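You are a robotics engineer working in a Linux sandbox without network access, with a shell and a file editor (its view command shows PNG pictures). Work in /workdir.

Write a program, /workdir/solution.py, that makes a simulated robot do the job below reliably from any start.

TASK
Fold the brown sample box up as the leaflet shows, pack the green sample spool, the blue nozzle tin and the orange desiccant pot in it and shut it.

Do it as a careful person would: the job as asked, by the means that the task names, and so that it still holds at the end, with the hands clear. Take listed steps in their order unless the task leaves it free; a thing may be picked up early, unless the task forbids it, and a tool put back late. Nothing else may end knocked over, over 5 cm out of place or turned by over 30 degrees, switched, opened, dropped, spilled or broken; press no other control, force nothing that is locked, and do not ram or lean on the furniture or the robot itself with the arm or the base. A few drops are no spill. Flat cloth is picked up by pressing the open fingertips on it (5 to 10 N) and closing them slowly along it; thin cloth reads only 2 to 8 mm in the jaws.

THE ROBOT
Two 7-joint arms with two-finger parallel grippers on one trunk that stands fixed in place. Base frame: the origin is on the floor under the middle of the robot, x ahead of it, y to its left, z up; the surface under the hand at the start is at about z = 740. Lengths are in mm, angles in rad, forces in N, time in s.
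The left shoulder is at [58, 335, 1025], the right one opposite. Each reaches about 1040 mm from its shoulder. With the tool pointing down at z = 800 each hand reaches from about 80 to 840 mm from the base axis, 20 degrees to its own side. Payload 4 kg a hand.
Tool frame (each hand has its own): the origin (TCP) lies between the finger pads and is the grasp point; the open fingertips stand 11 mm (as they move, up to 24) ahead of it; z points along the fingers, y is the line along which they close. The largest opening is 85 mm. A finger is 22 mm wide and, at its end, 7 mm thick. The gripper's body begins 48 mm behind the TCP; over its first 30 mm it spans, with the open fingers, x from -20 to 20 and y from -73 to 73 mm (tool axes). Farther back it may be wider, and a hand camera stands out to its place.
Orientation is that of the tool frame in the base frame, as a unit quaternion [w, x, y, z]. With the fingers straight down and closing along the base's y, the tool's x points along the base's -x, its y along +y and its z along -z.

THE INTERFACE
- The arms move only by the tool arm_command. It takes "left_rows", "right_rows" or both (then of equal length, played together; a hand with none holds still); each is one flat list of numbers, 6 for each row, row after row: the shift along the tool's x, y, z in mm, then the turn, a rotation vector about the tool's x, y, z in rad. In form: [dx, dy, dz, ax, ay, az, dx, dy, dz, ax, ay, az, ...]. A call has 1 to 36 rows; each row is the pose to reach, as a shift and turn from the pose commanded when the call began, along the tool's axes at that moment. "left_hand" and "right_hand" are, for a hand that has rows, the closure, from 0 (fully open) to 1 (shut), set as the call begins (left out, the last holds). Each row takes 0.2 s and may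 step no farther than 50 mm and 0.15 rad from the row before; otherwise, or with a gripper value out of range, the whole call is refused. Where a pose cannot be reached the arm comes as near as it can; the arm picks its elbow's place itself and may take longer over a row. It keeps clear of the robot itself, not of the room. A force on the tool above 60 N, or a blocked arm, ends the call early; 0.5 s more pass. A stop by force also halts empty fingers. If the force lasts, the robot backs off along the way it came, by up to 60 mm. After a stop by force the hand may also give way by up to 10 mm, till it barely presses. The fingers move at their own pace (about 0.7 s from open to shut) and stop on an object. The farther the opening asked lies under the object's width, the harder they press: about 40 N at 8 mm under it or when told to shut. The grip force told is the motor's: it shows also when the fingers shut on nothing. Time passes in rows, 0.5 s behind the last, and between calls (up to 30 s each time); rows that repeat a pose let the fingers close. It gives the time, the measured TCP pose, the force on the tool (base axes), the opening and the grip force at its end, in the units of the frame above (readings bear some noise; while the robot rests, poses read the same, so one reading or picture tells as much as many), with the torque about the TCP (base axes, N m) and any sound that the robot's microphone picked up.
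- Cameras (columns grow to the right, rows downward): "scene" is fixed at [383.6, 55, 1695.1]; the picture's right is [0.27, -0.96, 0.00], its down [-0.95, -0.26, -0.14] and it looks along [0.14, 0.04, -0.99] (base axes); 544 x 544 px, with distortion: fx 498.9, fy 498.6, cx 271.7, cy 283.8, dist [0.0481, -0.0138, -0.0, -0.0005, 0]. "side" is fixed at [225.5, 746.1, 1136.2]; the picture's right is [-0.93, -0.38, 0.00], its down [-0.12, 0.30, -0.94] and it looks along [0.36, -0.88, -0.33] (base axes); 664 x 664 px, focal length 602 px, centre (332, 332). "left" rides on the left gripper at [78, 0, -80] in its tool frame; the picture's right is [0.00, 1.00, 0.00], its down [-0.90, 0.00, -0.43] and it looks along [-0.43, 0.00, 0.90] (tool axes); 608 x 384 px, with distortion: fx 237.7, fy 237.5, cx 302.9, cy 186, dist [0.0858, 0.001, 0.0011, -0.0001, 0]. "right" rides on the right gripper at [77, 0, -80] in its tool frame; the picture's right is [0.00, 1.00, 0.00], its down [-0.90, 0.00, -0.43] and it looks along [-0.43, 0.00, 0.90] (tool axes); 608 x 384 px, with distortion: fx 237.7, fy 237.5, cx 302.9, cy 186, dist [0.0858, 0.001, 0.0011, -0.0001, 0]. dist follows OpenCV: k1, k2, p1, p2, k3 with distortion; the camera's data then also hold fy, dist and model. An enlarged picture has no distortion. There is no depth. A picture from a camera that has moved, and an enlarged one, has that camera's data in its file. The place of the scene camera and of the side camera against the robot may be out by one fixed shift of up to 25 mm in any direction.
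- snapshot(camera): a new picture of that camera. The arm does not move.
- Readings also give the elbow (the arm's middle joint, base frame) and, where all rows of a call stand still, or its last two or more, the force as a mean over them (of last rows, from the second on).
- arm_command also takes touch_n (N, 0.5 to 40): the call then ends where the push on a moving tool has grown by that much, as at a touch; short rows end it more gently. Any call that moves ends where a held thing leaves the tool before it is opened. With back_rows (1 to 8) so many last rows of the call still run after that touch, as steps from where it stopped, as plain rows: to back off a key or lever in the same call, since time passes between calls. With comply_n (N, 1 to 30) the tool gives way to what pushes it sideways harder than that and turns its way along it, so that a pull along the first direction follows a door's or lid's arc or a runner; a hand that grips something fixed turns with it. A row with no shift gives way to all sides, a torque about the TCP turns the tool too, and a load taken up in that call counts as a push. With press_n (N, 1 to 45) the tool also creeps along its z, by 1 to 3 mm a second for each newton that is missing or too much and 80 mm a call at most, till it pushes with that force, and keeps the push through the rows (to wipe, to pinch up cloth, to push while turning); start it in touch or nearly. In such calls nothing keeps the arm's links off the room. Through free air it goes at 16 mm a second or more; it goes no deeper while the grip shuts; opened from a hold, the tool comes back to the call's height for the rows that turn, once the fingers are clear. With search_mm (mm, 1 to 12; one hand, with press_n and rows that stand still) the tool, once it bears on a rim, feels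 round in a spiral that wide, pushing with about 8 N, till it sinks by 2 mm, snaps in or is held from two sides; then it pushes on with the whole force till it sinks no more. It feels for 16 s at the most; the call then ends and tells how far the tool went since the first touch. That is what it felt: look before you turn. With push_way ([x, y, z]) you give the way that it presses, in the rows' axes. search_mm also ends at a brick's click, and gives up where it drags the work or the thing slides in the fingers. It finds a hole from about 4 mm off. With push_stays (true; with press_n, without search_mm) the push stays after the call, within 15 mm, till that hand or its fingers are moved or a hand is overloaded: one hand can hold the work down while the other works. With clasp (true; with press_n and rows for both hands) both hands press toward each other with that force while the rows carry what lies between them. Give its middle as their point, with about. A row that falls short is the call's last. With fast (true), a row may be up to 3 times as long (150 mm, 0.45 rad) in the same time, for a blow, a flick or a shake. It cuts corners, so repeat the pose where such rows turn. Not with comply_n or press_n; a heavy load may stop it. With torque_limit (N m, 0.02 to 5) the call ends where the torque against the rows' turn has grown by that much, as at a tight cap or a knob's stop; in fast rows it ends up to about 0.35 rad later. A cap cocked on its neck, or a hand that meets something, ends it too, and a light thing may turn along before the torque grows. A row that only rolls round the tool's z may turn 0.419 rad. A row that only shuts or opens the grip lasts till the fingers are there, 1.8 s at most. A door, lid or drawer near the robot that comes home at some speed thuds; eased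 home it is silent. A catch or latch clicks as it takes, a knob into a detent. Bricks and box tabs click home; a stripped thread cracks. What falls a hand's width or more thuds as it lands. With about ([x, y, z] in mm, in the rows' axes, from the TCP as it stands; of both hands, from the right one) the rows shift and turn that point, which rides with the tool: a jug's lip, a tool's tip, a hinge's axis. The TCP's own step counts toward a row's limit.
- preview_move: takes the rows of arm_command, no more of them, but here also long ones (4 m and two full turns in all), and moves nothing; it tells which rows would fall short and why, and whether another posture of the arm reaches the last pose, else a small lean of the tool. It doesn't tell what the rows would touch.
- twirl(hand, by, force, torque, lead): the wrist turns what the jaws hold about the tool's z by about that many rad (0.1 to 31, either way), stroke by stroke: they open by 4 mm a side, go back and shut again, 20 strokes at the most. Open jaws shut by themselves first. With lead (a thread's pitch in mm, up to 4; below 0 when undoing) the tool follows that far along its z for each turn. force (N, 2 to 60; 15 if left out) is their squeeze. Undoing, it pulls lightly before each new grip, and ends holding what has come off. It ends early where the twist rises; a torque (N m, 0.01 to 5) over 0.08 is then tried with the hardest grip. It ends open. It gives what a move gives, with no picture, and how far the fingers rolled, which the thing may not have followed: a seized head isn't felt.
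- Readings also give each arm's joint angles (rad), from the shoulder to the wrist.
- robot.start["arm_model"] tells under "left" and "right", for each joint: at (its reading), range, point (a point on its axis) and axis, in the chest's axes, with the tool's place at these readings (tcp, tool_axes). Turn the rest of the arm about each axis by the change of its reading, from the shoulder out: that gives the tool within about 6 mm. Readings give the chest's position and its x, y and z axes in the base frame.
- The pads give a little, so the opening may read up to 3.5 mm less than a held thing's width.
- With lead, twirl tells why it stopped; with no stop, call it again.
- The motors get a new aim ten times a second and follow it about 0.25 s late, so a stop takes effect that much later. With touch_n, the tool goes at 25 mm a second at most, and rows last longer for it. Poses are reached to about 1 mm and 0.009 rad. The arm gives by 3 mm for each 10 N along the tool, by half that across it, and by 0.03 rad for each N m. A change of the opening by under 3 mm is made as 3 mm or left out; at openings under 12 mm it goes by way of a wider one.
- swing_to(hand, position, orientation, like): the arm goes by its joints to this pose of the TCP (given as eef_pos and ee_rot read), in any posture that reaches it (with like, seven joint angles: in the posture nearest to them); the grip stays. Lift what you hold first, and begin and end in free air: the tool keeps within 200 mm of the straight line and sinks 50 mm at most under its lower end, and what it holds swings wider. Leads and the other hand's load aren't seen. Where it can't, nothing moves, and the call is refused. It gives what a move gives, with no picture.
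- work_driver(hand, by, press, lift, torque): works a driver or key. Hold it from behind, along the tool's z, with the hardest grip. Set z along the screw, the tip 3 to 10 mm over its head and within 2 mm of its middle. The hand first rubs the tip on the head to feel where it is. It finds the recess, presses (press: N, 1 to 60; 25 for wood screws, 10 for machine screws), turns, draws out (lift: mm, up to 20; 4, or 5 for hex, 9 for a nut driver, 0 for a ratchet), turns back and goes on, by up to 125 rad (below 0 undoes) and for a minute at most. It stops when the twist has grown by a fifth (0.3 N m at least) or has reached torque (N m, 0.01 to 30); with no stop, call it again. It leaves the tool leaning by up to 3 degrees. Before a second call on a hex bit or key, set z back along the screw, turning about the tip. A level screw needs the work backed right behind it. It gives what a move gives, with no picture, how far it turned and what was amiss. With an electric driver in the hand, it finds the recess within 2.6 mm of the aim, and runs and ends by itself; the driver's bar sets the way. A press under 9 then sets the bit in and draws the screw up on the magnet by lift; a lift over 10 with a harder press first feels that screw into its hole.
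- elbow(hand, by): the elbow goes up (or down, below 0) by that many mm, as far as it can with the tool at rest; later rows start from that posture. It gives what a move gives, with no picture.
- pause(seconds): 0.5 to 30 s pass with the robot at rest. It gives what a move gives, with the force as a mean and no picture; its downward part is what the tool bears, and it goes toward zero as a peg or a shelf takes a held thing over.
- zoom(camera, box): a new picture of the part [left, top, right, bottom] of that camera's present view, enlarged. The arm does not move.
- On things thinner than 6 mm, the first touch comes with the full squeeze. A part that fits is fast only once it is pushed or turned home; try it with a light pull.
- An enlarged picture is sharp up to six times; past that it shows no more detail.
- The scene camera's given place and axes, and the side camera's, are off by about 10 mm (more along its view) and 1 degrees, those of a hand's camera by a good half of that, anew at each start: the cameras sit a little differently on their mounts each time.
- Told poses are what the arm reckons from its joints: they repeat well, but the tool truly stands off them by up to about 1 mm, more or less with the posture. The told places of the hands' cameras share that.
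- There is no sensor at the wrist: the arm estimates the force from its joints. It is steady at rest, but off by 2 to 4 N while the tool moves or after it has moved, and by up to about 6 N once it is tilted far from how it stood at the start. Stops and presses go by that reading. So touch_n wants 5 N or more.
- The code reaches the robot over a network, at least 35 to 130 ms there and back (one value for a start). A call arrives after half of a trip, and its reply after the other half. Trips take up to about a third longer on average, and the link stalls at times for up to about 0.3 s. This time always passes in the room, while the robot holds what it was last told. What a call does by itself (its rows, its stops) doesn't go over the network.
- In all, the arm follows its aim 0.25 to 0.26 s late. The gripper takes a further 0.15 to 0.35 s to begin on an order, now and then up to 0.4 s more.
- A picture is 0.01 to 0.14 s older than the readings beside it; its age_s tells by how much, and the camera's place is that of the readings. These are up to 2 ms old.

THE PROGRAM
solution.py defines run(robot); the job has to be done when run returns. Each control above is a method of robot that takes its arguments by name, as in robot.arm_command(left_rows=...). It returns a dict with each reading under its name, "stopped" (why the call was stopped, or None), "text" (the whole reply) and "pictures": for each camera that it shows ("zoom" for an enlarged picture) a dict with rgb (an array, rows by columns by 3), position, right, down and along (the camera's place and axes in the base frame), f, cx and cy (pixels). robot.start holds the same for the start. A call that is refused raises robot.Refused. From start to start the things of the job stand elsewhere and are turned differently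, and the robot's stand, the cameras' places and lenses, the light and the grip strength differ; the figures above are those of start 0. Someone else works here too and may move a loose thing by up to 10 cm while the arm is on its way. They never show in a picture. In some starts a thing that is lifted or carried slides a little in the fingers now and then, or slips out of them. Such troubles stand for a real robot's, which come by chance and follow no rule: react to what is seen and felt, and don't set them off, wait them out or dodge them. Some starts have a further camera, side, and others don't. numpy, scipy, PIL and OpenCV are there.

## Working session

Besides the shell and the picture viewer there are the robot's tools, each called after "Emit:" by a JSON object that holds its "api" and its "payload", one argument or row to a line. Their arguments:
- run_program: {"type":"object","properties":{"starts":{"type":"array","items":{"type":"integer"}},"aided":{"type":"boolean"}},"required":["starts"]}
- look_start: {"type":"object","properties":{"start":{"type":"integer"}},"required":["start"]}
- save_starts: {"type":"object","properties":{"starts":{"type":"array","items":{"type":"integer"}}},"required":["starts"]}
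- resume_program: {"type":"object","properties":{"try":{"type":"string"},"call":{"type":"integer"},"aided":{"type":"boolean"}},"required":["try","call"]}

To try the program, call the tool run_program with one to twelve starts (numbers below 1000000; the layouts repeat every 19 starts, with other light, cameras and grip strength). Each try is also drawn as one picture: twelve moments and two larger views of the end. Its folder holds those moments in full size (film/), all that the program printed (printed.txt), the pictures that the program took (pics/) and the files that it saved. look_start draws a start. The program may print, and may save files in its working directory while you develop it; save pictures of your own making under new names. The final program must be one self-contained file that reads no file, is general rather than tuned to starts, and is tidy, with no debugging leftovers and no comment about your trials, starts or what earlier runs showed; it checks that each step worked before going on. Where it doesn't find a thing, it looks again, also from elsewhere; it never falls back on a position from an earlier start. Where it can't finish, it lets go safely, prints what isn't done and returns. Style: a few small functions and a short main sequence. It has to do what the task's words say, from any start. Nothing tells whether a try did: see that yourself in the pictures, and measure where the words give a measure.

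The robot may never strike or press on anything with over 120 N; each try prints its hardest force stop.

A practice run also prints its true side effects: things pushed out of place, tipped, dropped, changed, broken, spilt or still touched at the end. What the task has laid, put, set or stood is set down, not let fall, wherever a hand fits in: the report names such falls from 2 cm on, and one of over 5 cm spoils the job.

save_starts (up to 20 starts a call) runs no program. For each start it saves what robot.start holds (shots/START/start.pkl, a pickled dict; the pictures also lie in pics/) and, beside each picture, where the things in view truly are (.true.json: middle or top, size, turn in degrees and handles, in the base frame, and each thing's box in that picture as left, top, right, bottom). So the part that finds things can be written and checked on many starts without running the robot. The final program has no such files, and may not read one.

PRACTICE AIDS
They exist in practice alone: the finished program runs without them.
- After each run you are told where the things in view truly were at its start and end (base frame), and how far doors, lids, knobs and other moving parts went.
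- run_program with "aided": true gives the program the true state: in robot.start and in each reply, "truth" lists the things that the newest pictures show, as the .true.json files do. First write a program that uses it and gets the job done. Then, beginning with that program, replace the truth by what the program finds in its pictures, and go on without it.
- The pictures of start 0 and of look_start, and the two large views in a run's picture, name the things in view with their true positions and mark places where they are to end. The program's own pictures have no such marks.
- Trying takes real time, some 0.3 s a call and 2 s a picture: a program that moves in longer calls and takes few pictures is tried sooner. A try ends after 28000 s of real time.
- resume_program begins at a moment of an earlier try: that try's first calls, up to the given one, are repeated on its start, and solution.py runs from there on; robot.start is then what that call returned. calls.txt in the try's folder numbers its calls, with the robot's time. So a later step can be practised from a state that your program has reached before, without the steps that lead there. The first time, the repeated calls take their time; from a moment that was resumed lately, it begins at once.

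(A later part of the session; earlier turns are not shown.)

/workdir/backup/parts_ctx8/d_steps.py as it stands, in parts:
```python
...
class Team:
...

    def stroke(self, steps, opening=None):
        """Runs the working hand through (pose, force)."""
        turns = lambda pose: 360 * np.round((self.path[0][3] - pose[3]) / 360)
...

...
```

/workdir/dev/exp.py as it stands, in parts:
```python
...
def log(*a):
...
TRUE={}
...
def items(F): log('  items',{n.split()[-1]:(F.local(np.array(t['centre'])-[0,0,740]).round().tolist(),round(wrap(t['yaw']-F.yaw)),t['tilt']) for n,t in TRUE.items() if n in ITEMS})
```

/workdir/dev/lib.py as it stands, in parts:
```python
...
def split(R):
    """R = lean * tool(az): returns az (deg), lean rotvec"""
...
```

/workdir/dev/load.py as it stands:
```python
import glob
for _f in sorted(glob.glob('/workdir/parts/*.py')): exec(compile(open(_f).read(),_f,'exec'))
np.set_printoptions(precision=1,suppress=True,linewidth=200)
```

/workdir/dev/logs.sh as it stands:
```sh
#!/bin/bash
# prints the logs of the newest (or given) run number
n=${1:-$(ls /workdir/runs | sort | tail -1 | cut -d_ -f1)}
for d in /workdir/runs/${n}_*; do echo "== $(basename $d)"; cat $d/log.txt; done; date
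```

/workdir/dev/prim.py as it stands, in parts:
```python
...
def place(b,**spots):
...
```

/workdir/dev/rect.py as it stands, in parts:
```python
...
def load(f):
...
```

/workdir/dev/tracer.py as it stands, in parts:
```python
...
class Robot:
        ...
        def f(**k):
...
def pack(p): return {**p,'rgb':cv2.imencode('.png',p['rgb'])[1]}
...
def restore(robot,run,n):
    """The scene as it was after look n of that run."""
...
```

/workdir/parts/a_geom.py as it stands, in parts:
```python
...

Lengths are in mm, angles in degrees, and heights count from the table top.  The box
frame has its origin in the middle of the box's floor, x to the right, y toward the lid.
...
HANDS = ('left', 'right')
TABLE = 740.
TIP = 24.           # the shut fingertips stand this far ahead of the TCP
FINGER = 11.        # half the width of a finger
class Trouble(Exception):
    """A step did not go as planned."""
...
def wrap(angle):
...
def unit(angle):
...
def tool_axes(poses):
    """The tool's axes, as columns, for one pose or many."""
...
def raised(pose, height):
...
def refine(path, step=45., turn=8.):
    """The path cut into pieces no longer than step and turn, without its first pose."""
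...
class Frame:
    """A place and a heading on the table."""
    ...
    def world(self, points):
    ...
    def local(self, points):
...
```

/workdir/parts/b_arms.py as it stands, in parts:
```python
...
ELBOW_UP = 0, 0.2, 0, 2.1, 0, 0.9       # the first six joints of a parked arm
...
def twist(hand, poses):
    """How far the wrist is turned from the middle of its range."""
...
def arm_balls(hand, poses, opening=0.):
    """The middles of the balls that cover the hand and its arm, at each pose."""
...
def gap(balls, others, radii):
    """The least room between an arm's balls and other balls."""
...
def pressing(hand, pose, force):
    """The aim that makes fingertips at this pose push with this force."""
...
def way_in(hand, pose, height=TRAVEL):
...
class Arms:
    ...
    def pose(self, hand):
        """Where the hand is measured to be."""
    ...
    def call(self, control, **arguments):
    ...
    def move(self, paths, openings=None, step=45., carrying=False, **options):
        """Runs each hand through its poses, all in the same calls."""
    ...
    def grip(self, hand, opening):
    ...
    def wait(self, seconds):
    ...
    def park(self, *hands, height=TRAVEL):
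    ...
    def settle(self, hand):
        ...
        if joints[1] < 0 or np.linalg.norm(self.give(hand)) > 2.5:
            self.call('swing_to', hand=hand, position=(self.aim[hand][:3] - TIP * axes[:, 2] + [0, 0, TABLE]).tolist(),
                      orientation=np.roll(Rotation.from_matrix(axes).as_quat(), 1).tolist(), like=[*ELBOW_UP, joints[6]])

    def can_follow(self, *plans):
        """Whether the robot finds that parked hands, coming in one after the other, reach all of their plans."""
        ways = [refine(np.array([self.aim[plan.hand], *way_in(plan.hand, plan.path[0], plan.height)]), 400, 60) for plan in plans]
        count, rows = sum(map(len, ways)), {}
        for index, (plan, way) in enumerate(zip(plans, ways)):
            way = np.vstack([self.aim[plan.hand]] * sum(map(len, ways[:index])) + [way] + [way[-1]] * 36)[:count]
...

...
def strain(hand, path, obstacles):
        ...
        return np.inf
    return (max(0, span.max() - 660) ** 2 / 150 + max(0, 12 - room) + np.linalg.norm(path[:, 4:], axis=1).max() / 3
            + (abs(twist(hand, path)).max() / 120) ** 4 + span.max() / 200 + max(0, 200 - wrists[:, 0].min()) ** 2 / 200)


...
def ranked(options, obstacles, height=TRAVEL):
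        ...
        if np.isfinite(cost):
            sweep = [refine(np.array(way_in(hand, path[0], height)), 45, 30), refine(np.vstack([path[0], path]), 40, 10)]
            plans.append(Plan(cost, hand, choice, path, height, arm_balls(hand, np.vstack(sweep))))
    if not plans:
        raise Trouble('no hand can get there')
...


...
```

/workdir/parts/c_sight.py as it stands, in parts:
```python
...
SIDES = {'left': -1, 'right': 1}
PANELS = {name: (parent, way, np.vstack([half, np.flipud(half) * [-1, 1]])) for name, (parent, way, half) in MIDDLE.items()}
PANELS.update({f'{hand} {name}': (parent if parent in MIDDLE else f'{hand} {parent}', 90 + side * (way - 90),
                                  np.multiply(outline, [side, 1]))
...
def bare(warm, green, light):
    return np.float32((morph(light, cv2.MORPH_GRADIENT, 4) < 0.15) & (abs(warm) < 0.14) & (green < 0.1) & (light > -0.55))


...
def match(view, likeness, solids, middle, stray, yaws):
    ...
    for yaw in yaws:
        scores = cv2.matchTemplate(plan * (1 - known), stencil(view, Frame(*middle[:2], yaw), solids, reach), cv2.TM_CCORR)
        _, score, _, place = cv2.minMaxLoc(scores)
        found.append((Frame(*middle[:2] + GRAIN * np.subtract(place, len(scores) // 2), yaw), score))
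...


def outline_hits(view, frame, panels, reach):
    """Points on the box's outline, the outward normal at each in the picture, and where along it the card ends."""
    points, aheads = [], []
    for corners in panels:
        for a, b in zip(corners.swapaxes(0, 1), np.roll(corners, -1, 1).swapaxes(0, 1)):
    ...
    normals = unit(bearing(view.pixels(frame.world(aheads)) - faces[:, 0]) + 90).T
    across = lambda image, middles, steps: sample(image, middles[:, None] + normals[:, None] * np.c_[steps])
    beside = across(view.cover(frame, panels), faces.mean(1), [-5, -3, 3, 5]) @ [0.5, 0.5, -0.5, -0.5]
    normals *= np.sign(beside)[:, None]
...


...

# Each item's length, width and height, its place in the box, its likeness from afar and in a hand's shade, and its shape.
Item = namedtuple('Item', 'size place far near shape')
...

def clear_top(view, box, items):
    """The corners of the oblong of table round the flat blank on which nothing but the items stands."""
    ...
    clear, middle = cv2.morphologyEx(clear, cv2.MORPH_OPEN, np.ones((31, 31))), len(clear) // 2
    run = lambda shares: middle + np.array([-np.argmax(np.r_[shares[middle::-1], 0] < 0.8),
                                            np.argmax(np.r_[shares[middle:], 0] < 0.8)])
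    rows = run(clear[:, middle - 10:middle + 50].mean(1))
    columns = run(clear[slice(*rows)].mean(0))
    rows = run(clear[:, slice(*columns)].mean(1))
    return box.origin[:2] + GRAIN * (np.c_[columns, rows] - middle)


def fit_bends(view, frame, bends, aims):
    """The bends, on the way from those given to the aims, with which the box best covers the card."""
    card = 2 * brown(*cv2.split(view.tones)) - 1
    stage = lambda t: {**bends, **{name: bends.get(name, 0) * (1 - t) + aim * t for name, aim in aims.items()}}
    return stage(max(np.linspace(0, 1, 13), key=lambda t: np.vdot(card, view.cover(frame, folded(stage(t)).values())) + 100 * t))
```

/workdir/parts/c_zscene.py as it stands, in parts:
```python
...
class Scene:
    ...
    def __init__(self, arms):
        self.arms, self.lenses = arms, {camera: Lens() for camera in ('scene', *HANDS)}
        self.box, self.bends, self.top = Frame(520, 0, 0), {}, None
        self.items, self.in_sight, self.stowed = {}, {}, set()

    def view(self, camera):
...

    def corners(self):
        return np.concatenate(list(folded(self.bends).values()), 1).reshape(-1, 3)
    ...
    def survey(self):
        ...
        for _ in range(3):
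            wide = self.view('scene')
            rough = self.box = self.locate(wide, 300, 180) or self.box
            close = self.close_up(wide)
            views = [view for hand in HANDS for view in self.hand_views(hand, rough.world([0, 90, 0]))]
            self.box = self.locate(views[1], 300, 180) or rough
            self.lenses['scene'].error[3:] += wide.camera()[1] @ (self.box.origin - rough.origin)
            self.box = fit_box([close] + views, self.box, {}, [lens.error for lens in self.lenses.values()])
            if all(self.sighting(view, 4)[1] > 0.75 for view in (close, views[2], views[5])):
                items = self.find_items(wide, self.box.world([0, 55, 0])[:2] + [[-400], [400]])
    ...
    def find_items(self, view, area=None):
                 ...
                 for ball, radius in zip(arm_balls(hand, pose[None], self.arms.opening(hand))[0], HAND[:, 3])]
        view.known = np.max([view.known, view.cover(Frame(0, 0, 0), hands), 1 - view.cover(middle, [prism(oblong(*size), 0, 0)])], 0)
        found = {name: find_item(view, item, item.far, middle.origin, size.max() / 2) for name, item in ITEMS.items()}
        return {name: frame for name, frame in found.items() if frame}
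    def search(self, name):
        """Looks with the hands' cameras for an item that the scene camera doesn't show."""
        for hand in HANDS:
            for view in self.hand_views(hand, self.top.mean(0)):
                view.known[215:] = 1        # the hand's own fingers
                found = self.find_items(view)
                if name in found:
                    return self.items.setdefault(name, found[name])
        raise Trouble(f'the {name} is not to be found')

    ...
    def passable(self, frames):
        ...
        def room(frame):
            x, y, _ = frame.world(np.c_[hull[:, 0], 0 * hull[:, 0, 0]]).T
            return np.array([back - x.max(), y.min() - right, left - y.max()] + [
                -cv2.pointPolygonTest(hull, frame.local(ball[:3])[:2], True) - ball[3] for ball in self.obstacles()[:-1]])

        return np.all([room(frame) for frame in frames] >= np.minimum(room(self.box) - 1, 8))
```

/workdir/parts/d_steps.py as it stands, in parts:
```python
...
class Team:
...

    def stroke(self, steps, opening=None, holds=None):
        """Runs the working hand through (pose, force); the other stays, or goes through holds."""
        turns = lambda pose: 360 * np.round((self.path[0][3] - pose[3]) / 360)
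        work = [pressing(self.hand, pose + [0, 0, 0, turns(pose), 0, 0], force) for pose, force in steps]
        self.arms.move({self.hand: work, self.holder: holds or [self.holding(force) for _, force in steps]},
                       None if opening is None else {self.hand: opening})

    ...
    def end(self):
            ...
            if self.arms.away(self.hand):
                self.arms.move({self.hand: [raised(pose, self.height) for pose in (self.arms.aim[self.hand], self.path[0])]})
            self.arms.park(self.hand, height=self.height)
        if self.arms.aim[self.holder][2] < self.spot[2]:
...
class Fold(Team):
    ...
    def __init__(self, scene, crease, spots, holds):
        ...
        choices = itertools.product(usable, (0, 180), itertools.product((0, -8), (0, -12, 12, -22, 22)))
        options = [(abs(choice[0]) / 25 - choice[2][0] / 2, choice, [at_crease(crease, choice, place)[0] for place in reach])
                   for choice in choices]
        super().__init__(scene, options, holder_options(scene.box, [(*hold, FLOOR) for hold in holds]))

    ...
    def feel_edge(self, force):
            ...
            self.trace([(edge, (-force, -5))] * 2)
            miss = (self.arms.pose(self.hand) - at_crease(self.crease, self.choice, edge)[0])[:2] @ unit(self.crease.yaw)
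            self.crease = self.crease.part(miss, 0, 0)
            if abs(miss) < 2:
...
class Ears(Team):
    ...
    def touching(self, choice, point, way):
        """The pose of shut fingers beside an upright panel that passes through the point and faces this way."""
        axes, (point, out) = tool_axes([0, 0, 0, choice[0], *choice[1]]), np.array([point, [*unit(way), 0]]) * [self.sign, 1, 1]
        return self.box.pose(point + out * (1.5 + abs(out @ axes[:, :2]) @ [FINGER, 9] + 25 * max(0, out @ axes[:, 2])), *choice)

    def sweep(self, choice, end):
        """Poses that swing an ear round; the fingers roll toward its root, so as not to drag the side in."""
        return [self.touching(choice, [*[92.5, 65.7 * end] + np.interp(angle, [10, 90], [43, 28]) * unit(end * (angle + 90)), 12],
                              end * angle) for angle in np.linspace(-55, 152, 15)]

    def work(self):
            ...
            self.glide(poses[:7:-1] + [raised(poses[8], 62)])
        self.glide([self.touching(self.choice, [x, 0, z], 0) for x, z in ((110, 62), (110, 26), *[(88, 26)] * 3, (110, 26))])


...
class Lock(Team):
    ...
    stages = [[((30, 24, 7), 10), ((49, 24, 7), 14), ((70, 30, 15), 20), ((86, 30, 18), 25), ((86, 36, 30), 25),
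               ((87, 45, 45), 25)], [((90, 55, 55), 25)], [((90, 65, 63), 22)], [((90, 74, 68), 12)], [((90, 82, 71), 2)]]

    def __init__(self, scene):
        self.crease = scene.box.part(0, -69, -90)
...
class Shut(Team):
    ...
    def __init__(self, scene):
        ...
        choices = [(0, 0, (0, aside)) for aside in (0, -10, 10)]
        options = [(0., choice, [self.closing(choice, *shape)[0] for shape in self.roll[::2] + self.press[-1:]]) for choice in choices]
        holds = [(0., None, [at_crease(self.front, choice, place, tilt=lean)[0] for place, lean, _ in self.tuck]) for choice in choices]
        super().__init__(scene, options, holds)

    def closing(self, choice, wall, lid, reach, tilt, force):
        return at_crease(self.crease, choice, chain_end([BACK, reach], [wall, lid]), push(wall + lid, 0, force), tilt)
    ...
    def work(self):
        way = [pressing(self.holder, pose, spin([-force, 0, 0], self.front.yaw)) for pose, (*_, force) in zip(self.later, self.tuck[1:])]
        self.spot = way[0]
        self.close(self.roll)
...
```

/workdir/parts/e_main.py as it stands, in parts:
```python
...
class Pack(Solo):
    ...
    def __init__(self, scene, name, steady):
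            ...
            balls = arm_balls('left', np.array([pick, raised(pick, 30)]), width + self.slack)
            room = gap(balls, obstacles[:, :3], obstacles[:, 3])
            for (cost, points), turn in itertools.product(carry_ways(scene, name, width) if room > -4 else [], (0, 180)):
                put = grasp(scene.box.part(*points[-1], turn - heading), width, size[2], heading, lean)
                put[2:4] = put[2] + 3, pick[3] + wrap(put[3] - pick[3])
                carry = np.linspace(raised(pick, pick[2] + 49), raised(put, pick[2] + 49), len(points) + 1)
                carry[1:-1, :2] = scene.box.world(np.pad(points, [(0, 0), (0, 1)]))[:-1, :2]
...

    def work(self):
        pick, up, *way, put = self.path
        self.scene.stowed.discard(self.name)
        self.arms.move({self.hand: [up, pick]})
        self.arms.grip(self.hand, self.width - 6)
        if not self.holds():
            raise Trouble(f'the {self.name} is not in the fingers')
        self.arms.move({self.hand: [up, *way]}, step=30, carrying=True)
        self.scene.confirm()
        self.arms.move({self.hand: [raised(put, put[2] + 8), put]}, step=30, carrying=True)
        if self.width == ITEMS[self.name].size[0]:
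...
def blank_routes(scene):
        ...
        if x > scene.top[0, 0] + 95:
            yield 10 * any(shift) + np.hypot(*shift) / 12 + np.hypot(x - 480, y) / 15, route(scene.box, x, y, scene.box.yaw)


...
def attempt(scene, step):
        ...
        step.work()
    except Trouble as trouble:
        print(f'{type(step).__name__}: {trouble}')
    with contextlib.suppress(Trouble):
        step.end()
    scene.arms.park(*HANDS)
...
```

```bash
cd /workdir && cp -r parts backup/parts_ctx11b && python3 - <<'E'
def sub(p,*pairs):
    s=open(p).read()
    for a,b in pairs:
        assert s.count(a)==1,(p,a,s.count(a))
        s=s.replace(a,b)
    open(p,'w').write(s)
sub('parts/a_geom.py',('''Lengths are in mm, angles''','''The cameras find the flat blank and the items.  Each fold is then a step in which one hand
holds the card while the other bends a panel past its place, since card springs back.
After each step the hands leave and a picture tells whether it has to be done again.

Lengths are in mm, angles'''))
sub('parts/b_arms.py',
('''            self.call('swing_to', hand=hand, position=(self.aim[hand][:3] - TIP * axes[:, 2] + [0, 0, TABLE]).tolist(),
                      orientation=np.roll(Rotation.from_matrix(axes).as_quat(), 1).tolist(), like=[*ELBOW_UP, joints[6]])
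''','''            position = self.aim[hand][:3] - TIP * axes[:, 2] + [0, 0, TABLE]
            orientation = np.roll(Rotation.from_matrix(axes).as_quat(), 1)
            self.call('swing_to', hand=hand, position=position.tolist(), orientation=orientation.tolist(),
                      like=[*ELBOW_UP, joints[6]])
'''),
('''        ways = [refine(np.array([self.aim[plan.hand], *way_in(plan.hand, plan.path[0], plan.height)]), 400, 60) for plan in plans]
''','''        ways = [refine(np.array([self.aim[plan.hand], *way_in(plan.hand, plan.path[0], plan.height)]), 400, 60)
                for plan in plans]
'''),
('''    return (max(0, span.max() - 660) ** 2 / 150 + max(0, 12 - room) + np.linalg.norm(path[:, 4:], axis=1).max() / 3
            + (abs(twist(hand, path)).max() / 120) ** 4 + span.max() / 200 + max(0, 200 - wrists[:, 0].min()) ** 2 / 200)
''','''    stretch = span.max() / 200 + max(0, span.max() - 660) ** 2 / 150 + max(0, 200 - wrists[:, 0].min()) ** 2 / 200
    turning = np.linalg.norm(path[:, 4:], axis=1).max() / 3 + (abs(twist(hand, path)).max() / 120) ** 4
    return stretch + turning + max(0, 12 - room)
'''),
('''            sweep = [refine(np.array(way_in(hand, path[0], height)), 45, 30), refine(np.vstack([path[0], path]), 40, 10)]
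            plans.append(Plan(cost, hand, choice, path, height, arm_balls(hand, np.vstack(sweep))))
''','''            sweep = np.vstack([refine(np.array(way_in(hand, path[0], height)), 45, 30),
                               refine(np.vstack([path[0], path]), 40, 10)])
            plans.append(Plan(cost, hand, choice, path, height, arm_balls(hand, sweep)))
'''))
sub('parts/c_sight.py',
('''np.flipud(half) * [-1, 1]])) for name, (parent, way, half) in MIDDLE.items()}''','''np.flipud(half) * [-1, 1]]))
          for name, (parent, way, half) in MIDDLE.items()}'''),
('''    return np.float32((morph(light, cv2.MORPH_GRADIENT, 4) < 0.15) & (abs(warm) < 0.14) & (green < 0.1) & (light > -0.55))
''','''    even = morph(light, cv2.MORPH_GRADIENT, 4) < 0.15
    return np.float32(even & (abs(warm) < 0.14) & (green < 0.1) & (light > -0.55))
'''),
('''        scores = cv2.matchTemplate(plan * (1 - known), stencil(view, Frame(*middle[:2], yaw), solids, reach), cv2.TM_CCORR)
''','''        weights = stencil(view, Frame(*middle[:2], yaw), solids, reach)
        scores = cv2.matchTemplate(plan * (1 - known), weights, cv2.TM_CCORR)
'''),
('''# Each item's length, width and height, its place in the box, its likeness from afar and in a hand's shade, and its shape.''',
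 '''# An item's length, width and height, its place in the box, its likeness from afar and in a hand's shade, its shape.'''),
('''    card = 2 * brown(*cv2.split(view.tones)) - 1
    stage = lambda t: {**bends, **{name: bends.get(name, 0) * (1 - t) + aim * t for name, aim in aims.items()}}
    return stage(max(np.linspace(0, 1, 13), key=lambda t: np.vdot(card, view.cover(frame, folded(stage(t)).values())) + 100 * t))
''','''    def stage(share):
        return bends | {name: bends.get(name, 0) * (1 - share) + aim * share for name, aim in aims.items()}

    def score(share):
        return np.vdot(card, view.cover(frame, folded(stage(share)).values())) + 100 * share

    card = 2 * brown(*cv2.split(view.tones)) - 1
    return stage(max(np.linspace(0, 1, 13), key=score))
'''),
('''    across = lambda image, middles, steps: sample(image, middles[:, None] + normals[:, None] * np.c_[steps])
''',''),
('''    points, aheads = [], []
''','''    def across(image, middles, steps):
        return sample(image, middles[:, None] + normals[:, None] * np.c_[steps])

    points, aheads = [], []
'''),
('''    run = lambda shares: middle + np.array([-np.argmax(np.r_[shares[middle::-1], 0] < 0.8),
                                            np.argmax(np.r_[shares[middle:], 0] < 0.8)])
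    rows = run(clear[:, middle - 10:middle + 50].mean(1))
    columns = run(clear[slice(*rows)].mean(0))
    rows = run(clear[:, slice(*columns)].mean(1))
''','''    rows = extent(clear[:, middle - 10:middle + 50].mean(1))
    columns = extent(clear[slice(*rows)].mean(0))
    rows = extent(clear[:, slice(*columns)].mean(1))
'''),
('''def clear_top(''','''def extent(shares):
    """Where the shares first drop, on either side of their middle."""
    middle = len(shares) // 2
    down, up = (np.argmax(np.r_[half, 0] < 0.8) for half in (shares[middle::-1], shares[middle:]))
    return middle - down, middle + up


def clear_top('''))
sub('parts/c_zscene.py',
('''        self.box, self.bends, self.top = Frame(520, 0, 0), {}, None
        self.items, self.in_sight, self.stowed = {}, {}, set()
''','''        self.box = Frame(520, 0, 0)     # the search begins in the middle of the hands' reach
        self.bends, self.top, self.items, self.in_sight, self.stowed = {}, None, {}, {}, set()
'''),
('''    def corners(self):''','''    def views(self, target):
        """The scene camera's view and, for as long as more are asked for, the hands' views of a place."""
        yield self.view('scene')
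        for hand in HANDS:
            for view in self.hand_views(hand, target):
                view.known[215:] = 1        # the hand's own fingers
                yield view

    def corners(self):'''),
('''        view.known = np.max([view.known, view.cover(Frame(0, 0, 0), hands), 1 - view.cover(middle, [prism(oblong(*size), 0, 0)])], 0)
''','''        outside = 1 - view.cover(middle, [prism(oblong(*size), 0, 0)])
        view.known = np.max([view.known, outside, view.cover(Frame(0, 0, 0), hands)], 0)
'''),
('''        """Looks with the hands' cameras for an item that the scene camera doesn't show."""
        for hand in HANDS:
            for view in self.hand_views(hand, self.top.mean(0)):
                view.known[215:] = 1        # the hand's own fingers
                found = self.find_items(view)
                if name in found:
                    return self.items.setdefault(name, found[name])
''','''        """Looks again, also with the hands' cameras, for an item that is missing."""
        for view in self.views(self.top.mean(0)):
            found = self.find_items(view)
            if name in found:
                return self.items.setdefault(name, found[name])
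'''),
('''        wide = self.view('scene')
        guess = max(({}, aims), key=lambda shape: self.sighting(wide, 130, 24, shape)[1]) if aims else {}
        box = self.locate(wide, 130, 24, guess) or self.locate(wide, 350, 180, guess)
        if not box:
            raise Trouble('the box is out of sight')
        self.box = box
        close = self.close_up(wide)
''','''        for by_hand, wide in enumerate(self.views(self.box.origin)):
            guess = max(({}, aims), key=lambda shape: self.sighting(wide, 130, 24, shape)[1]) if aims else {}
            box = self.locate(wide, 130, 24, guess) or self.locate(wide, 350, 180, guess)
            if box:
                break
        else:
            raise Trouble('the box is not to be found')
        self.box = box
        close = wide if by_hand else self.close_up(wide)
'''),
('''            return np.array([back - x.max(), y.min() - right, left - y.max()] + [
                -cv2.pointPolygonTest(hull, frame.local(ball[:3])[:2], True) - ball[3] for ball in self.obstacles()[:-1]])
''','''            to_items = [-cv2.pointPolygonTest(hull, frame.local(ball[:3])[:2], True) - ball[3]
                        for ball in self.obstacles()[:-1]]
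            return np.array([back - x.max(), y.min() - right, left - y.max(), *to_items])
'''))
sub('parts/d_steps.py',
('''                self.arms.move({self.hand: [raised(pose, self.height) for pose in (self.arms.aim[self.hand], self.path[0])]})
''','''                way_back = self.arms.aim[self.hand], self.path[0]
                self.arms.move({self.hand: [raised(pose, self.height) for pose in way_back]})
'''),
('''        turns = lambda pose: 360 * np.round((self.path[0][3] - pose[3]) / 360)
        work = [pressing(self.hand, pose + [0, 0, 0, turns(pose), 0, 0], force) for pose, force in steps]
        self.arms.move({self.hand: work, self.holder: holds or [self.holding(force) for _, force in steps]},
''','''        work = np.array([pressing(self.hand, pose, force) for pose, force in steps])
        work[:, 3] += 360 * np.round((self.path[0][3] - work[:, 3]) / 360)
        self.arms.move({self.hand: work, self.holder: [self.holding(force) for _, force in steps]},
'''),
('''    def stroke(self, steps, opening=None, holds=None):
        """Runs the working hand through (pose, force); the other stays, or goes through holds."""''','''    def stroke(self, steps, opening=None):
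        """Runs the working hand through (pose, force), while the other holds against it."""'''),
('''        options = [(abs(choice[0]) / 25 - choice[2][0] / 2, choice, [at_crease(crease, choice, place)[0] for place in reach])
                   for choice in choices]
''','''        options = [(abs(choice[0]) / 25 - choice[2][0] / 2, choice,
                    [at_crease(crease, choice, place)[0] for place in reach]) for choice in choices]
'''),
('''            miss = (self.arms.pose(self.hand) - at_crease(self.crease, self.choice, edge)[0])[:2] @ unit(self.crease.yaw)
''','''            expected, _ = at_crease(self.crease, self.choice, edge)
            miss = (self.arms.pose(self.hand) - expected)[:2] @ unit(self.crease.yaw)
'''),
('''        axes, (point, out) = tool_axes([0, 0, 0, choice[0], *choice[1]]), np.array([point, [*unit(way), 0]]) * [self.sign, 1, 1]
        return self.box.pose(point + out * (1.5 + abs(out @ axes[:, :2]) @ [FINGER, 9] + 25 * max(0, out @ axes[:, 2])), *choice)
''','''        point, out = np.array([point, [*unit(way), 0]]) * [self.sign, 1, 1]
        x, y, z = out @ tool_axes([0, 0, 0, choice[0], *choice[1]])
        return self.box.pose(point + out * (1.5 + FINGER * abs(x) + 9 * abs(y) + 25 * max(0, z)), *choice)
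'''),
('''        return [self.touching(choice, [*[92.5, 65.7 * end] + np.interp(angle, [10, 90], [43, 28]) * unit(end * (angle + 90)), 12],
                              end * angle) for angle in np.linspace(-55, 152, 15)]
''','''        angles = np.linspace(-55, 152, 15)
        points = [92.5, 65.7 * end] + (np.interp(angles, [10, 90], [43, 28]) * unit(end * (angles + 90))).T
        return [self.touching(choice, [*point, 12], end * angle) for point, angle in zip(points, angles)]
'''),
('''        self.glide([self.touching(self.choice, [x, 0, z], 0) for x, z in ((110, 62), (110, 26), *[(88, 26)] * 3, (110, 26))])
''','''        nudge = (110, 62), (110, 26), *[(88, 26)] * 3, (110, 26)
        self.glide([self.touching(self.choice, [x, 0, z], 0) for x, z in nudge])
'''),
('''               ((87, 45, 45), 25)], [((90, 55, 55), 25)], [((90, 65, 63), 22)], [((90, 74, 68), 12)], [((90, 82, 71), 2)]]
''','''               ((87, 45, 45), 25)],
              [((90, 55, 55), 25)], [((90, 65, 63), 22)], [((90, 74, 68), 12)], [((90, 82, 71), 2)]]
'''),
('''    def work(self):
        swing = lambda bends: [self.on_wing(self.choice, bend) for bend in bends]
        self.arms.grip(self.holder, 0)
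        self.glide(swing([0]))
        self.glide(swing([0] * 4), 0)
        self.glide(swing(range(0, 91, 6)))
        self.arms.wait(SET)
        self.glide(swing(range(90, 50, -6)))
        self.glide(swing([54] * 4), 30)
''','''    def swing(self, bends, opening=None):
        self.glide([self.on_wing(self.choice, bend) for bend in bends], opening)

    def work(self):
        self.arms.grip(self.holder, 0)
        self.swing([0])
        self.swing([0] * 4, 0)
        self.swing(range(0, 91, 6))
        self.arms.wait(SET)
        self.swing(range(90, 50, -6))
        self.swing([54] * 4, 30)
'''),
('''        options = [(0., choice, [self.closing(choice, *shape)[0] for shape in self.roll[::2] + self.press[-1:]]) for choice in choices]
        holds = [(0., None, [at_crease(self.front, choice, place, tilt=lean)[0] for place, lean, _ in self.tuck]) for choice in choices]
''','''        options = [(0., choice, [self.closing(choice, *shape)[0] for shape in self.roll[::2] + self.press[-1:]])
                   for choice in choices]
        holds = [(0., None, [at_crease(self.front, choice, place, tilt=lean)[0] for place, lean, _ in self.tuck])
                 for choice in choices]
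'''),
('''self.front.yaw)) for pose, (*_, force) in zip(self.later, self.tuck[1:])]''','''self.front.yaw))
               for pose, (*_, force) in zip(self.later, self.tuck[1:])]'''))
sub('parts/e_main.py',
('''            room = gap(balls, obstacles[:, :3], obstacles[:, 3])
            for (cost, points), turn in itertools.product(carry_ways(scene, name, width) if room > -4 else [], (0, 180)):
''','''            room = gap(balls, obstacles[:, :3], obstacles[:, 3])
            if room <= -4:
                continue
            for (cost, points), turn in itertools.product(carry_ways(scene, name, width), (0, 180)):
'''),
('''            yield 10 * any(shift) + np.hypot(*shift) / 12 + np.hypot(x - 480, y) / 15, route(scene.box, x, y, scene.box.yaw)
''','''            cost = 10 * any(shift) + np.hypot(*shift) / 12 + np.hypot(x - 480, y) / 15
            yield cost, route(scene.box, x, y, scene.box.yaw)
'''),
('''    except Trouble as trouble:
        with contextlib.suppress(Trouble):
            arms.park(*HANDS)
''','''    except (Trouble, robot.Refused) as trouble:
        with contextlib.suppress(Trouble):
            arms.park(*HANDS)
'''))
E
grep -n "holds=" parts/*.py dev/shutspy.py; grep -n "lambda" parts/*.py | grep -v "key=" ; awk 'length>120{print FILENAME":"FNR": "$0}' parts/*.py; python3 - <<'E'
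import ast,glob,re
src='\n\n'.join(open(f).read() for f in sorted(glob.glob('/workdir/parts/*.py')))
t=ast.parse(src)
names=[n.name for n in ast.walk(t) if isinstance(n,(ast.FunctionDef,ast.ClassDef))]+[x.id for n in t.body if isinstance(n,ast.Assign) for tt in n.targets for x in ast.walk(tt) if isinstance(x,ast.Name)]+[a.name for n in t.body if isinstance(n,(ast.Import,ast.ImportFrom)) for a in n.names if not a.asname]
print([n for n in set(names) if len(re.findall(r'\b'+n+r'\b',src))<2])
E
```

```text
['run']
```

```bash
cd /workdir && cat > dev/falltest.py <<'E'
from tracer import *
def test(robot,run='109_start39',n=157):
    S=restore(robot,run,n); S.bends.update(Lock.bends)
    view0=Scene.view; blind=[True]
    def v(S,cam):
        w=view0(S,cam)
        if cam=='scene' and blind[0]: w.tones[:]=0
        return w
    Scene.view=v
    S.look(); log('items by hand',{n:f.origin[:2] for n,f in S.items.items()})
    for name in (SPOOL,TIN,POT):
        S.items={}
        try: f=S.search(name); log('search',name,f.origin[:2]-TRUE[name]['centre'][:2],wrap(f.yaw-TRUE[name]['yaw']),S.arms.robot.n)
        except Trouble as e: log(e)
    blind[0]=False; S.look()
    cw=load.carry_ways; first=[True]
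    load.pack(S,SPOOL)
    load.carry_ways=lambda s,n,w:[] if w==59 else cw(s,n,w)
    P=Pack(S,TIN,False); load.carry_ways=cw; load.attempt(S,P)
    load.pack(S,TIN); load.pack(S,POT); view(robot,S.box.world([0,0,20]),170,'scene')
    work_through(S,LID,tray_routes)
E
cat > solution.py <<'E'
import sys; sys.path.insert(0,'/workdir/dev')
from falltest import *
def run(robot):
    try: test(robot)
    except Exception: log(traceback.format_exc())
E
```

```text
(no output)
```

Emit:
{"api": "resume_program", "payload": {
  "try": "109_start39",
  "call": 157,
  "aided": true
}}

```text
start 39: the program ran to its end; ended at 347 s after 10 calls; force stops 0; side effects: none; picture: runs/111_start39/film.png
truly, at the start (base frame, mm): brown sample box middle [498.0, 44.0, 741.0], turned -94.0 degrees; green sample spool middle [534.0, 223.0, 752.0], turned 136.0 degrees; brown sample box inside top [499.0, 44.0, 743.0], turned -94.0 degrees; blue nozzle tin middle [514.0, -197.0, 750.0], turned -149.0 degrees; orange desiccant pot middle [360.0, -187.0, 754.0], turned -66.0 degrees; brown sample box left side middle [506.0, 156.0, 741.0], turned to 0.0 degrees (shut 90.0, open 0.0); brown sample box left back ear middle [595.0, 149.0, 741.0], turned to 0.0 degrees (shut 90.0, open 0.0); brown sample box left front ear middle [415.0, 163.0, 741.0], turned to -0.0 degrees (shut 90.0, open 0.0); brown sample box right side middle [489.0, -68.0, 741.0], turned to 0.0 degrees (shut 90.0, open 0.0); brown sample box right back ear middle [578.0, -74.0, 741.0], turned to 0.0 degrees (shut 90.0, open 0.0); brown sample box back wall middle [587.0, 37.0, 741.0], turned to -0.0 degrees (shut 90.0, open 0.0); brown sample box front wall middle [408.0, 51.0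, 741.0], turned to -0.0 degrees (shut 90.0, open 0.0); brown sample box right front ear middle [398.0, -60.0, 741.0], turned to -0.0 degrees (shut 90.0, open 0.0); brown sample box left lid wing middle [682.0, 133.0, 741.0], turned to 0.0 degrees (shut 90.0, open 0.0); brown sample box wall top middle [384.0, 53.0, 741.0], turned to -0.0 degrees (shut 90.0, open 0.0); brown sample box inner wall middle [361.0, 55.0, 741.0], turned to 0.0 degrees (shut 90.0, open 0.0)
truly, at the end (base frame, mm): brown sample box middle [498.0, 45.0, 742.0], turned -95.0 degrees; green sample spool middle [534.0, 223.0, 752.0], turned 136.0 degrees; brown sample box inside top [500.0, 45.0, 743.0], turned -95.0 degrees; blue nozzle tin middle [514.0, -197.0, 750.0], turned -149.0 degrees; orange desiccant pot middle [360.0, -187.0, 754.0], turned -66.0 degrees; yellow cloth middle [562.0, 529.0, 758.0], its own corners [[491.0, 600.0, 743.0], [561.0, 522.0, 743.0], [687.0, 484.0, 743.0], [494.0, 516.0, 743.0]], 25% lying open; brown sample box left side middle [506.0, 136.0, 762.0], turned to 90.0 degrees (shut 90.0, open 0.0); planet carrier middle [619.0, -546.0, 758.0], turned -81.0 degrees; brown sample box wall top middle [433.0, 50.0, 782.0], turned to 95.3 degrees (shut 90.0, open 0.0); ring gear middle [579.0, -672.0, 754.0], turned -108.0 degrees; brown sample box front wall middle [429.0, 51.0, 762.0], turned to 89.3 degrees (shut 90.0, open 0.0); brown sample box inner wall middle [436.0, 50.0, 762.0], turned to 85.0 degrees (shut 90.0, open 0.0); brown sample box left back ear middle [572.0, 107.0, 762.0], turned to 84.7 degrees (shut 90.0, open 0.0); brown sample box right side middle [491.0, -46.0, 762.0], turned to 89.9 degrees (shut 90.0, open 0.0)
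truly, parts that move: brown sample box left side turns from 90 (shut) to 0 (open) degrees: 0 at the start, 0 to 90 on the way, 90 at the end; brown sample box left back ear turns from 90 (shut) to 0 (open) degrees: 0 at the start, 0 to 84.7 on the way, 84.7 at the end; brown sample box left front ear turns from 90 (shut) to 0 (open) degrees: -0 at the start, -0 to -0 on the way, -0 at the end; brown sample box right side turns from 90 (shut) to 0 (open) degrees: 0 at the start, 0 to 89.9 on the way, 89.9 at the end; brown sample box right back ear turns from 90 (shut) to 0 (open) degrees: 0 at the start, 0 to 89.1 on the way, 89.1 at the end; brown sample box back wall turns from 90 (shut) to 0 (open) degrees: -0 at the start, -0.2 to -0 on the way, -0.2 at the end; brown sample box front wall turns from 90 (shut) to 0 (open) degrees: -0 at the start, -0 to 89.3 on the way, 89.3 at the end; brown sample box right front ear turns from 90 (shut) to 0 (open) degrees: -0 at the start, -0 to -0 on the way, -0 at the end
```

```bash
cd /workdir && dev/logs.sh | grep -v preview | cut -c1-200
```

```text
== 111_start39
Traceback (most recent call last):
  File "solution.py", line 4, in run
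    try: test(robot)
         ~~~~^^^^^^^
  File "/workdir/dev/falltest.py", line 10, in test
    S.look(); log('items by hand',{n:f.origin[:2] for n,f in S.items.items()})
    ~~~~~~^^
  File "/workdir/dev/tracer.py", line 37, in look2
    pickle.dump(dict(before=before,after=state(S),aims=aims,wide=pack(LAST['scene']),close=pack(LAST['zoom']),true=dict(TRUE),new=new),open(f'look{R.n:03d}.pkl','wb'))
                                                                                                ~~~~^^^^^^^^
KeyError: 'zoom'

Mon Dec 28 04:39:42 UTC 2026
```

```bash
cd /workdir && sed -i "s/close=pack(LAST\['zoom'\])/close=pack(LAST.get('zoom',LAST['scene']))/" dev/tracer.py
```

```text
(no output)
```

Emit:
{"api": "resume_program", "payload": {
  "try": "109_start39",
  "call": 157,
  "aided": true
}}

```text
start 39: the program ran to its end; ended at 809 s after 284 calls; force stops 0; side effects: none; picture: runs/112_start39/film.png
truly, at the start (base frame, mm): brown sample box middle [498.0, 44.0, 741.0], turned -94.0 degrees; green sample spool middle [534.0, 223.0, 752.0], turned 136.0 degrees; brown sample box inside top [499.0, 44.0, 743.0], turned -94.0 degrees; blue nozzle tin middle [514.0, -197.0, 750.0], turned -149.0 degrees; orange desiccant pot middle [360.0, -187.0, 754.0], turned -66.0 degrees; brown sample box left side middle [506.0, 156.0, 741.0], turned to 0.0 degrees (shut 90.0, open 0.0); brown sample box left back ear middle [595.0, 149.0, 741.0], turned to 0.0 degrees (shut 90.0, open 0.0); brown sample box left front ear middle [415.0, 163.0, 741.0], turned to -0.0 degrees (shut 90.0, open 0.0); brown sample box right side middle [489.0, -68.0, 741.0], turned to 0.0 degrees (shut 90.0, open 0.0); brown sample box right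 back ear middle [578.0, -74.0, 741.0], turned to 0.0 degrees (shut 90.0, open 0.0); brown sample box back wall middle [587.0, 37.0, 741.0], turned to -0.0 degrees (shut 90.0, open 0.0); brown sample box front wall middle [408.0, 51.0, 741.0], turned to -0.0 degrees (shut 90.0, open 0.0); brown sample box right front ear middle [398.0, -60.0, 741.0], turned to -0.0 degrees (shut 90.0, open 0.0); brown sample box left lid wing middle [682.0, 133.0, 741.0], turned to 0.0 degrees (shut 90.0, open 0.0); brown sample box wall top middle [384.0, 53.0, 741.0], turned to -0.0 degrees (shut 90.0, open 0.0); brown sample box inner wall middle [361.0, 55.0, 741.0], turned to 0.0 degrees (shut 90.0, open 0.0)
truly, at the end (base frame, mm): brown sample box middle [492.0, -44.0, 741.0], turned 0.0 degrees; green sample spool middle [448.0, -34.0, 755.0], turned -120.0 degrees; brown sample box inside top [492.0, -42.0, 743.0], turned 0.0 degrees; blue nozzle tin middle [541.0, -41.0, 753.0], turned 89.0 degrees; orange desiccant pot middle [500.0, -21.0, 757.0], turned 23.0 degrees; yellow cloth middle [562.0, 529.0, 758.0], its own corners [[491.0, 600.0, 743.0], [561.0, 522.0, 743.0], [687.0, 484.0, 743.0], [494.0, 516.0, 743.0]], 25% lying open; brown sample box left front ear middle [426.0, -109.0, 762.0], turned to 89.5 degrees (shut 90.0, open 0.0); brown sample box wall top middle [492.0, -110.0, 782.0], turned to 92.1 degrees (shut 90.0, open 0.0); planet carrier middle [619.0, -546.0, 758.0], turned -81.0 degrees; brown sample box front wall middle [492.0, -113.0, 762.0], turned to 89.3 degrees (shut 90.0, open 0.0); brown sample box inner wall middle [492.0, -106.0, 762.0], turned to 86.9 degrees (shut 90.0, open 0.0); brown sample box lid flap middle [492.0, -101.0, 766.0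], turned to 86.2 degrees (shut 90.0, open 0.0); ring gear middle [579.0, -672.0, 754.0], turned -108.0 degrees; brown sample box right front ear middle [558.0, -110.0, 762.0], turned to 89.5 degrees (shut 90.0, open 0.0); brown sample box left side middle [401.0, -44.0, 762.0], turned to 89.8 degrees (shut 90.0, open 0.0); brown sample box left lid wing middle [405.0, -39.0, 767.0], turned to 89.6 degrees (shut 90.0, open 0.0)
truly, parts that move: brown sample box left side turns from 90 (shut) to 0 (open) degrees: 0 at the start, 0 to 90 on the way, 89.8 at the end; brown sample box left back ear turns from 90 (shut) to 0 (open) degrees: 0 at the start, 0 to 91.2 on the way, 89.3 at the end; brown sample box left front ear turns from 90 (shut) to 0 (open) degrees: -0 at the start, -0 to 90 on the way, 89.5 at the end; brown sample box right side turns from 90 (shut) to 0 (open) degrees: 0 at the start, 0 to 91.2 on the way, 90.2 at the end; brown sample box right back ear turns from 90 (shut) to 0 (open) degrees: 0 at the start, 0 to 91.6 on the way, 89.3 at the end; brown sample box back wall turns from 90 (shut) to 0 (open) degrees: -0 at the start, -0.2 to 90.7 on the way, 86.9 at the end; brown sample box front wall turns from 90 (shut) to 0 (open) degrees: -0 at the start, -0 to 90.6 on the way, 89.3 at the end; brown sample box right front ear turns from 90 (shut) to 0 (open) degrees: -0 at the start, -0 to 90 on the way, 89.5 at the end
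```

```bash
cd /workdir && dev/logs.sh | grep -v preview | cut -c1-200
```

```text
== 112_start39
  look t347 #167 box [501.7  87.9 -96.4] err [-43.1  -0.   -1.4] LS=90 top=95 fw=89 iw=85 LBE=85 RS=90 RBE=89 NO  tin NO  pot
items by hand {'green sample spool': array([533.9, 223.4])}
the green sample spool is not to be found
search blue nozzle tin [-0.1  0.4] 179.0 201
the orange desiccant pot is not to be found
  look t436 #220 box [497.8  44.9 -95.2] err [ 0.2 -0.2 -0.2] RFE=90 LFE=90
Pack green sample spool left 4 56
   hover 0.93 [-2.  0.] [-0.1  0.4]
  look t455 #240 box [497.8  44.8 -95.2] err [ 0.2 -0.2 -0.2] 
   at [-46.   9.  15.]
Pack blue nozzle tin right 45 39
   hover 0.91 [ 4. -2.] [1.9 0.4]
  look t473 #253 box [497.7  44.9 -95.3] err [ 0.2 -0.3 -0.3] 
  NOT DONE
   at [  1.8 116.6  13. ]
Pack blue nozzle tin left 5 59
   hover 0.9 [-2.  0.] [-2.1  0.4]
  look t493 #267 box [497.7  44.8 -95.2] err [ 0.2 -0.3 -0.2] 
   at [47.7  5.2 13. ]
Pack orange desiccant pot right 4 35
   hover 0.85 [ 4. -2.] [1.9 0.4]
  look t512 #280 box [497.7  44.9 -95.2] err [ 0.2 -0.3 -0.2] 
   at [ 6.  23.6 17. ]
Slide  right 5 
  look t538 #300 box [490.1 -40.2  -0.6] err [-1.9 -1.2 -0.6] 
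Wing  left 14 (0, 0, (0, 0)) room 31
  look t589 #328 box [489.9 -39.5  -1.2] err [-1.1 -0.5 -0.2] LW=6~8
  NOT DONE
Wing  right 13 (0, 0, (0, 12)) room 31
  look t635 #350 box [490.5 -39.3  -1.6] err [-1.5 -0.3 -0.6] LW=90~94
Wing  left 12 (0, 0, (0, 0)) room 29
  look t680 #371 box [490.9 -38.8  -0.4] err [-1.1 -0.8 -0.4] RW=96~94
Flap  left 12 (0, 0, (0, 0)) room 26
  look t723 #392 box [492.  -43.6   0.5] err [-1.  -0.5 -0.5] F=57~54
Back  left 34 (85.5, 0) room 30
  look t764 #414 box [492.4 -43.5  -0.1] err [-1.6 -1.5 -0.1] bw=-0~40
Shut  left 44 (0, 0, (0, -10)) room 12
  look t798 #432 box [491.  -44.4  -0.5] err [-1.  -0.4 -0.5] bw=41~87 lid=0~92 F=86~89
   END top=92 iw=87 bw=41 LLW=90 lid=0@71 RLW=96 flap=86@27
Seat  right 3 
  look t809 #439 box [491.  -44.4  -0.4] err [-1.  -0.4 -0.4] lid=93
   END top=92 iw=87 bw=41 LLW=90 lid=93@43 RLW=95 flap=86@26
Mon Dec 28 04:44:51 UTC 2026
```

```bash
cd /workdir && ls runs/112_start39/pics | grep -E "left|right" | grep png | head -12; python3 - <<'E'
import glob,cv2,numpy as np
fs=sorted(f for f in glob.glob('/workdir/runs/112_start39/pics/*.png') if 'left' in f or 'right' in f)
print(len(fs),[f[-13:] for f in fs])
E
```

```text
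198_left.png
200_left.png
203_left.png
207_left.png
209_left.png
212_left.png
215_right.png
218_right.png
221_right.png
225_left.png
227_left.png
230_left.png
25 ['/198_left.png', '/200_left.png', '/203_left.png', '/207_left.png', '/209_left.png', '/212_left.png', '215_right.png', '218_right.png', '221_right.png', '/225_left.png', '/227_left.png', '/230_left.png', '233_right.png', '235_right.png', '239_right.png', '/243_left.png', '/245_left.png', '/248_left.png', '251_right.png', '253_right.png', '257_right.png', '/271_left.png', '284_right.png', '/298_left.png', '311_right.png']
```

```bash
cd /workdir/runs/112_start39/pics && python3 - <<'E'
import cv2,numpy as np
im=[cv2.resize(cv2.imread(f),None,fx=.7,fy=.7,interpolation=cv2.INTER_AREA) for f in ['207_left.png','209_left.png','212_left.png','215_right.png','218_right.png','221_right.png']]
cv2.imwrite('/tmp/a.png',np.vstack([np.hstack(im[:3]),np.hstack(im[3:])]))
E
```

```text
(no output)
```

View /tmp/a.png

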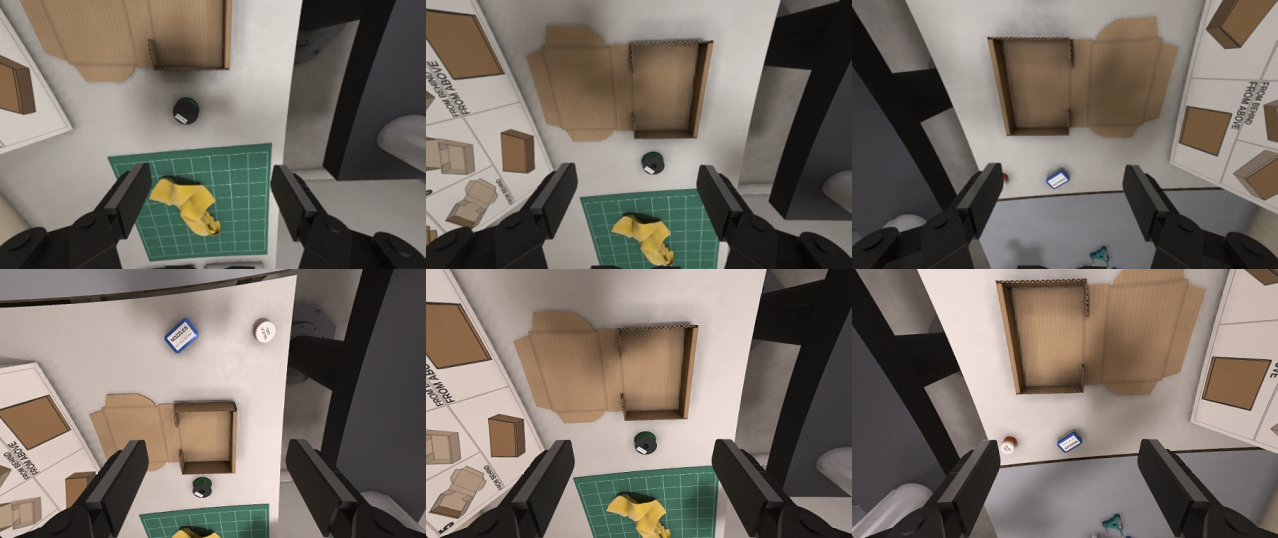

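```bash
cd /workdir && cat dev/replay.py | head -20; cat > dev/ev_search.py <<'E'
from replay import *
import json
def pic(f):
    d=json.load(open(f[:-4]+'.json')); d={k:(np.array(v) if isinstance(v,list) else v) for k,v in d.items()}; d['rgb']=cv2.imread(f)[...,::-1]; return d
L=pickle.load(open('/workdir/runs/109_start39/look157.pkl','rb')); a=L['after']; T=L['true']
top=a['top']+[[-10,-10],[0,120]]; mid=Frame(*top.mean(0),0); size=np.ptp(top,axis=0)
for f in ['207_left.png','209_left.png','212_left.png','215_right.png','218_right.png','221_right.png']:
    ln=Lens(); ln.error,ln.white=a['lenses'][f[4:-4]]
    for kind in ('far','near'):
        v=View(pic('/workdir/runs/112_start39/pics/'+f),ln); v.known[225:,:215]=v.known[225:,390:]=1
        v.known=np.maximum(v.known,1-v.cover(mid,[prism(oblong(*size),0,0)])); o=[]
        for n,it in ITEMS.items():
            fr,s=match(v,getattr(it,kind),[it.shape],mid.origin,size.max()/2,range(0,180,12) if n==TIN else [0])
            e=np.linalg.norm(fr.origin[:2]-T[n]['centre'][:2]); o.append(f'{n[-4:]} {s:.2f} e{e:.0f}')
            if s>.55: v.known=np.maximum(v.known,v.cover(fr,bulk(it)))
        print(f,kind,*o,sep=' | ')
    S=Scene(None); S.box=Frame(*a['box']); S.bends=a['bends']; v=View(pic('/workdir/runs/112_start39/pics/'+f),ln); v.known[225:,:215]=v.known[225:,390:]=1
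    fr,s=S.sighting(v,130,24); print('   box',round(s,2),S.box.local(fr.origin),S.box.local(fit_box([v],fr,S.bends).origin))
E
cd dev && python3 ev_search.py
```

```text
from exp import *
import rect,glob,json,os,time
def true_things(j):
    j%=19
    return {t['name']:t for c in ('scene','left','right','side') for k in (j,j+19) for t in (json.load(open(f'/workdir/shots/{k}/pics/000_{c}.true.json'))['things'] if os.path.exists(f'/workdir/shots/{k}/pics/000_{c}.true.json') else [])}
def pics(run): return [(f[:-4].split('_')[-1],rect.load(f[:-4])) for f in sorted(glob.glob(run+'/pics/*.png')) if not os.path.basename(f).startswith('000')]
def diff(F,t): return np.r_[F.origin[:2]-t['centre'][:2],wrap(F.yaw-t['yaw'])]
def calibrated(run):
    L={c:Lens() for c in ('scene',*HANDS)}; L['zoom']=L['scene']
    P=pics(run)[:8]; P=P[:2]+[p for p in P[2:] if p[0] in HANDS]
    V=[View(p,L[c]) for c,p in P]
    sol=[(c,1) for c in folded({}).values()]
    F,sc=match(V[0],V[0].card(),sol,np.array([520,0.]),300,range(-180,180,4),6)
    F,n0=fit_box([V[1]],F,{})
    G,s2=match(V[3],V[3].card(),sol,F.origin,60,F.yaw+np.arange(-3,4),4)
    L['scene'].error[3:]=V[0].camera()[1]@(G.origin-F.origin)
    H,n=fit_box(V[1:],G,{},[L[c].error for c in ('scene',*HANDS)])
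    return L,V,H
def lenses(run):
    d,h=pickle.load(open(run+'/cal.pkl','rb')); L={c:Lens() for c in d}
207_left.png | far |  tin 0.00 e563 | pool 0.65 e8 |  pot 0.34 e420
207_left.png | near |  tin 0.00 e563 | pool 0.82 e5 |  pot 0.63 e597
   box 0.52 [-12.1   0.9   0. ] [2.1 0.6 0. ]
209_left.png | far |  tin 0.00 e565 | pool 0.74 e3 |  pot 0.41 e564
209_left.png | near |  tin 0.00 e565 | pool 0.74 e5 |  pot 0.53 e161
   box 0.96 [-0.2  2.   0. ] [-1.   1.4  0. ]
212_left.png | far |  tin 0.74 e14 | pool 0.18 e263 |  pot 0.29 e525
212_left.png | near |  tin 0.74 e14 | pool 0.38 e275 |  pot 0.61 e555
   box 0.96 [0. 0. 0.] [-1.5  0.4  0. ]
215_right.png | far |  tin 0.80 e14 | pool 0.65 e19 |  pot 0.89 e29
215_right.png | near |  tin 0.80 e14 | pool 0.75 e5 |  pot 0.84 e29
   box 0.76 [0. 0. 0.] [0.2 1.8 0. ]
218_right.png | far |  tin 0.00 e523 | pool 0.71 e2 |  pot 0.45 e539
218_right.png | near |  tin 0.00 e523 | pool 0.76 e2 |  pot 0.63 e443
   box 0.97 [0. 0. 0.] [ 0.  -0.1  0. ]
221_right.png | far |  tin 0.85 e16 | pool 0.17 e416 |  pot 0.63 e28
221_right.png | near |  tin 0.85 e16 | pool 0.41 e270 |  pot 0.62 e28
   box 0.95 [0. 0. 0.] [-0.1 -0.   0. ]
```

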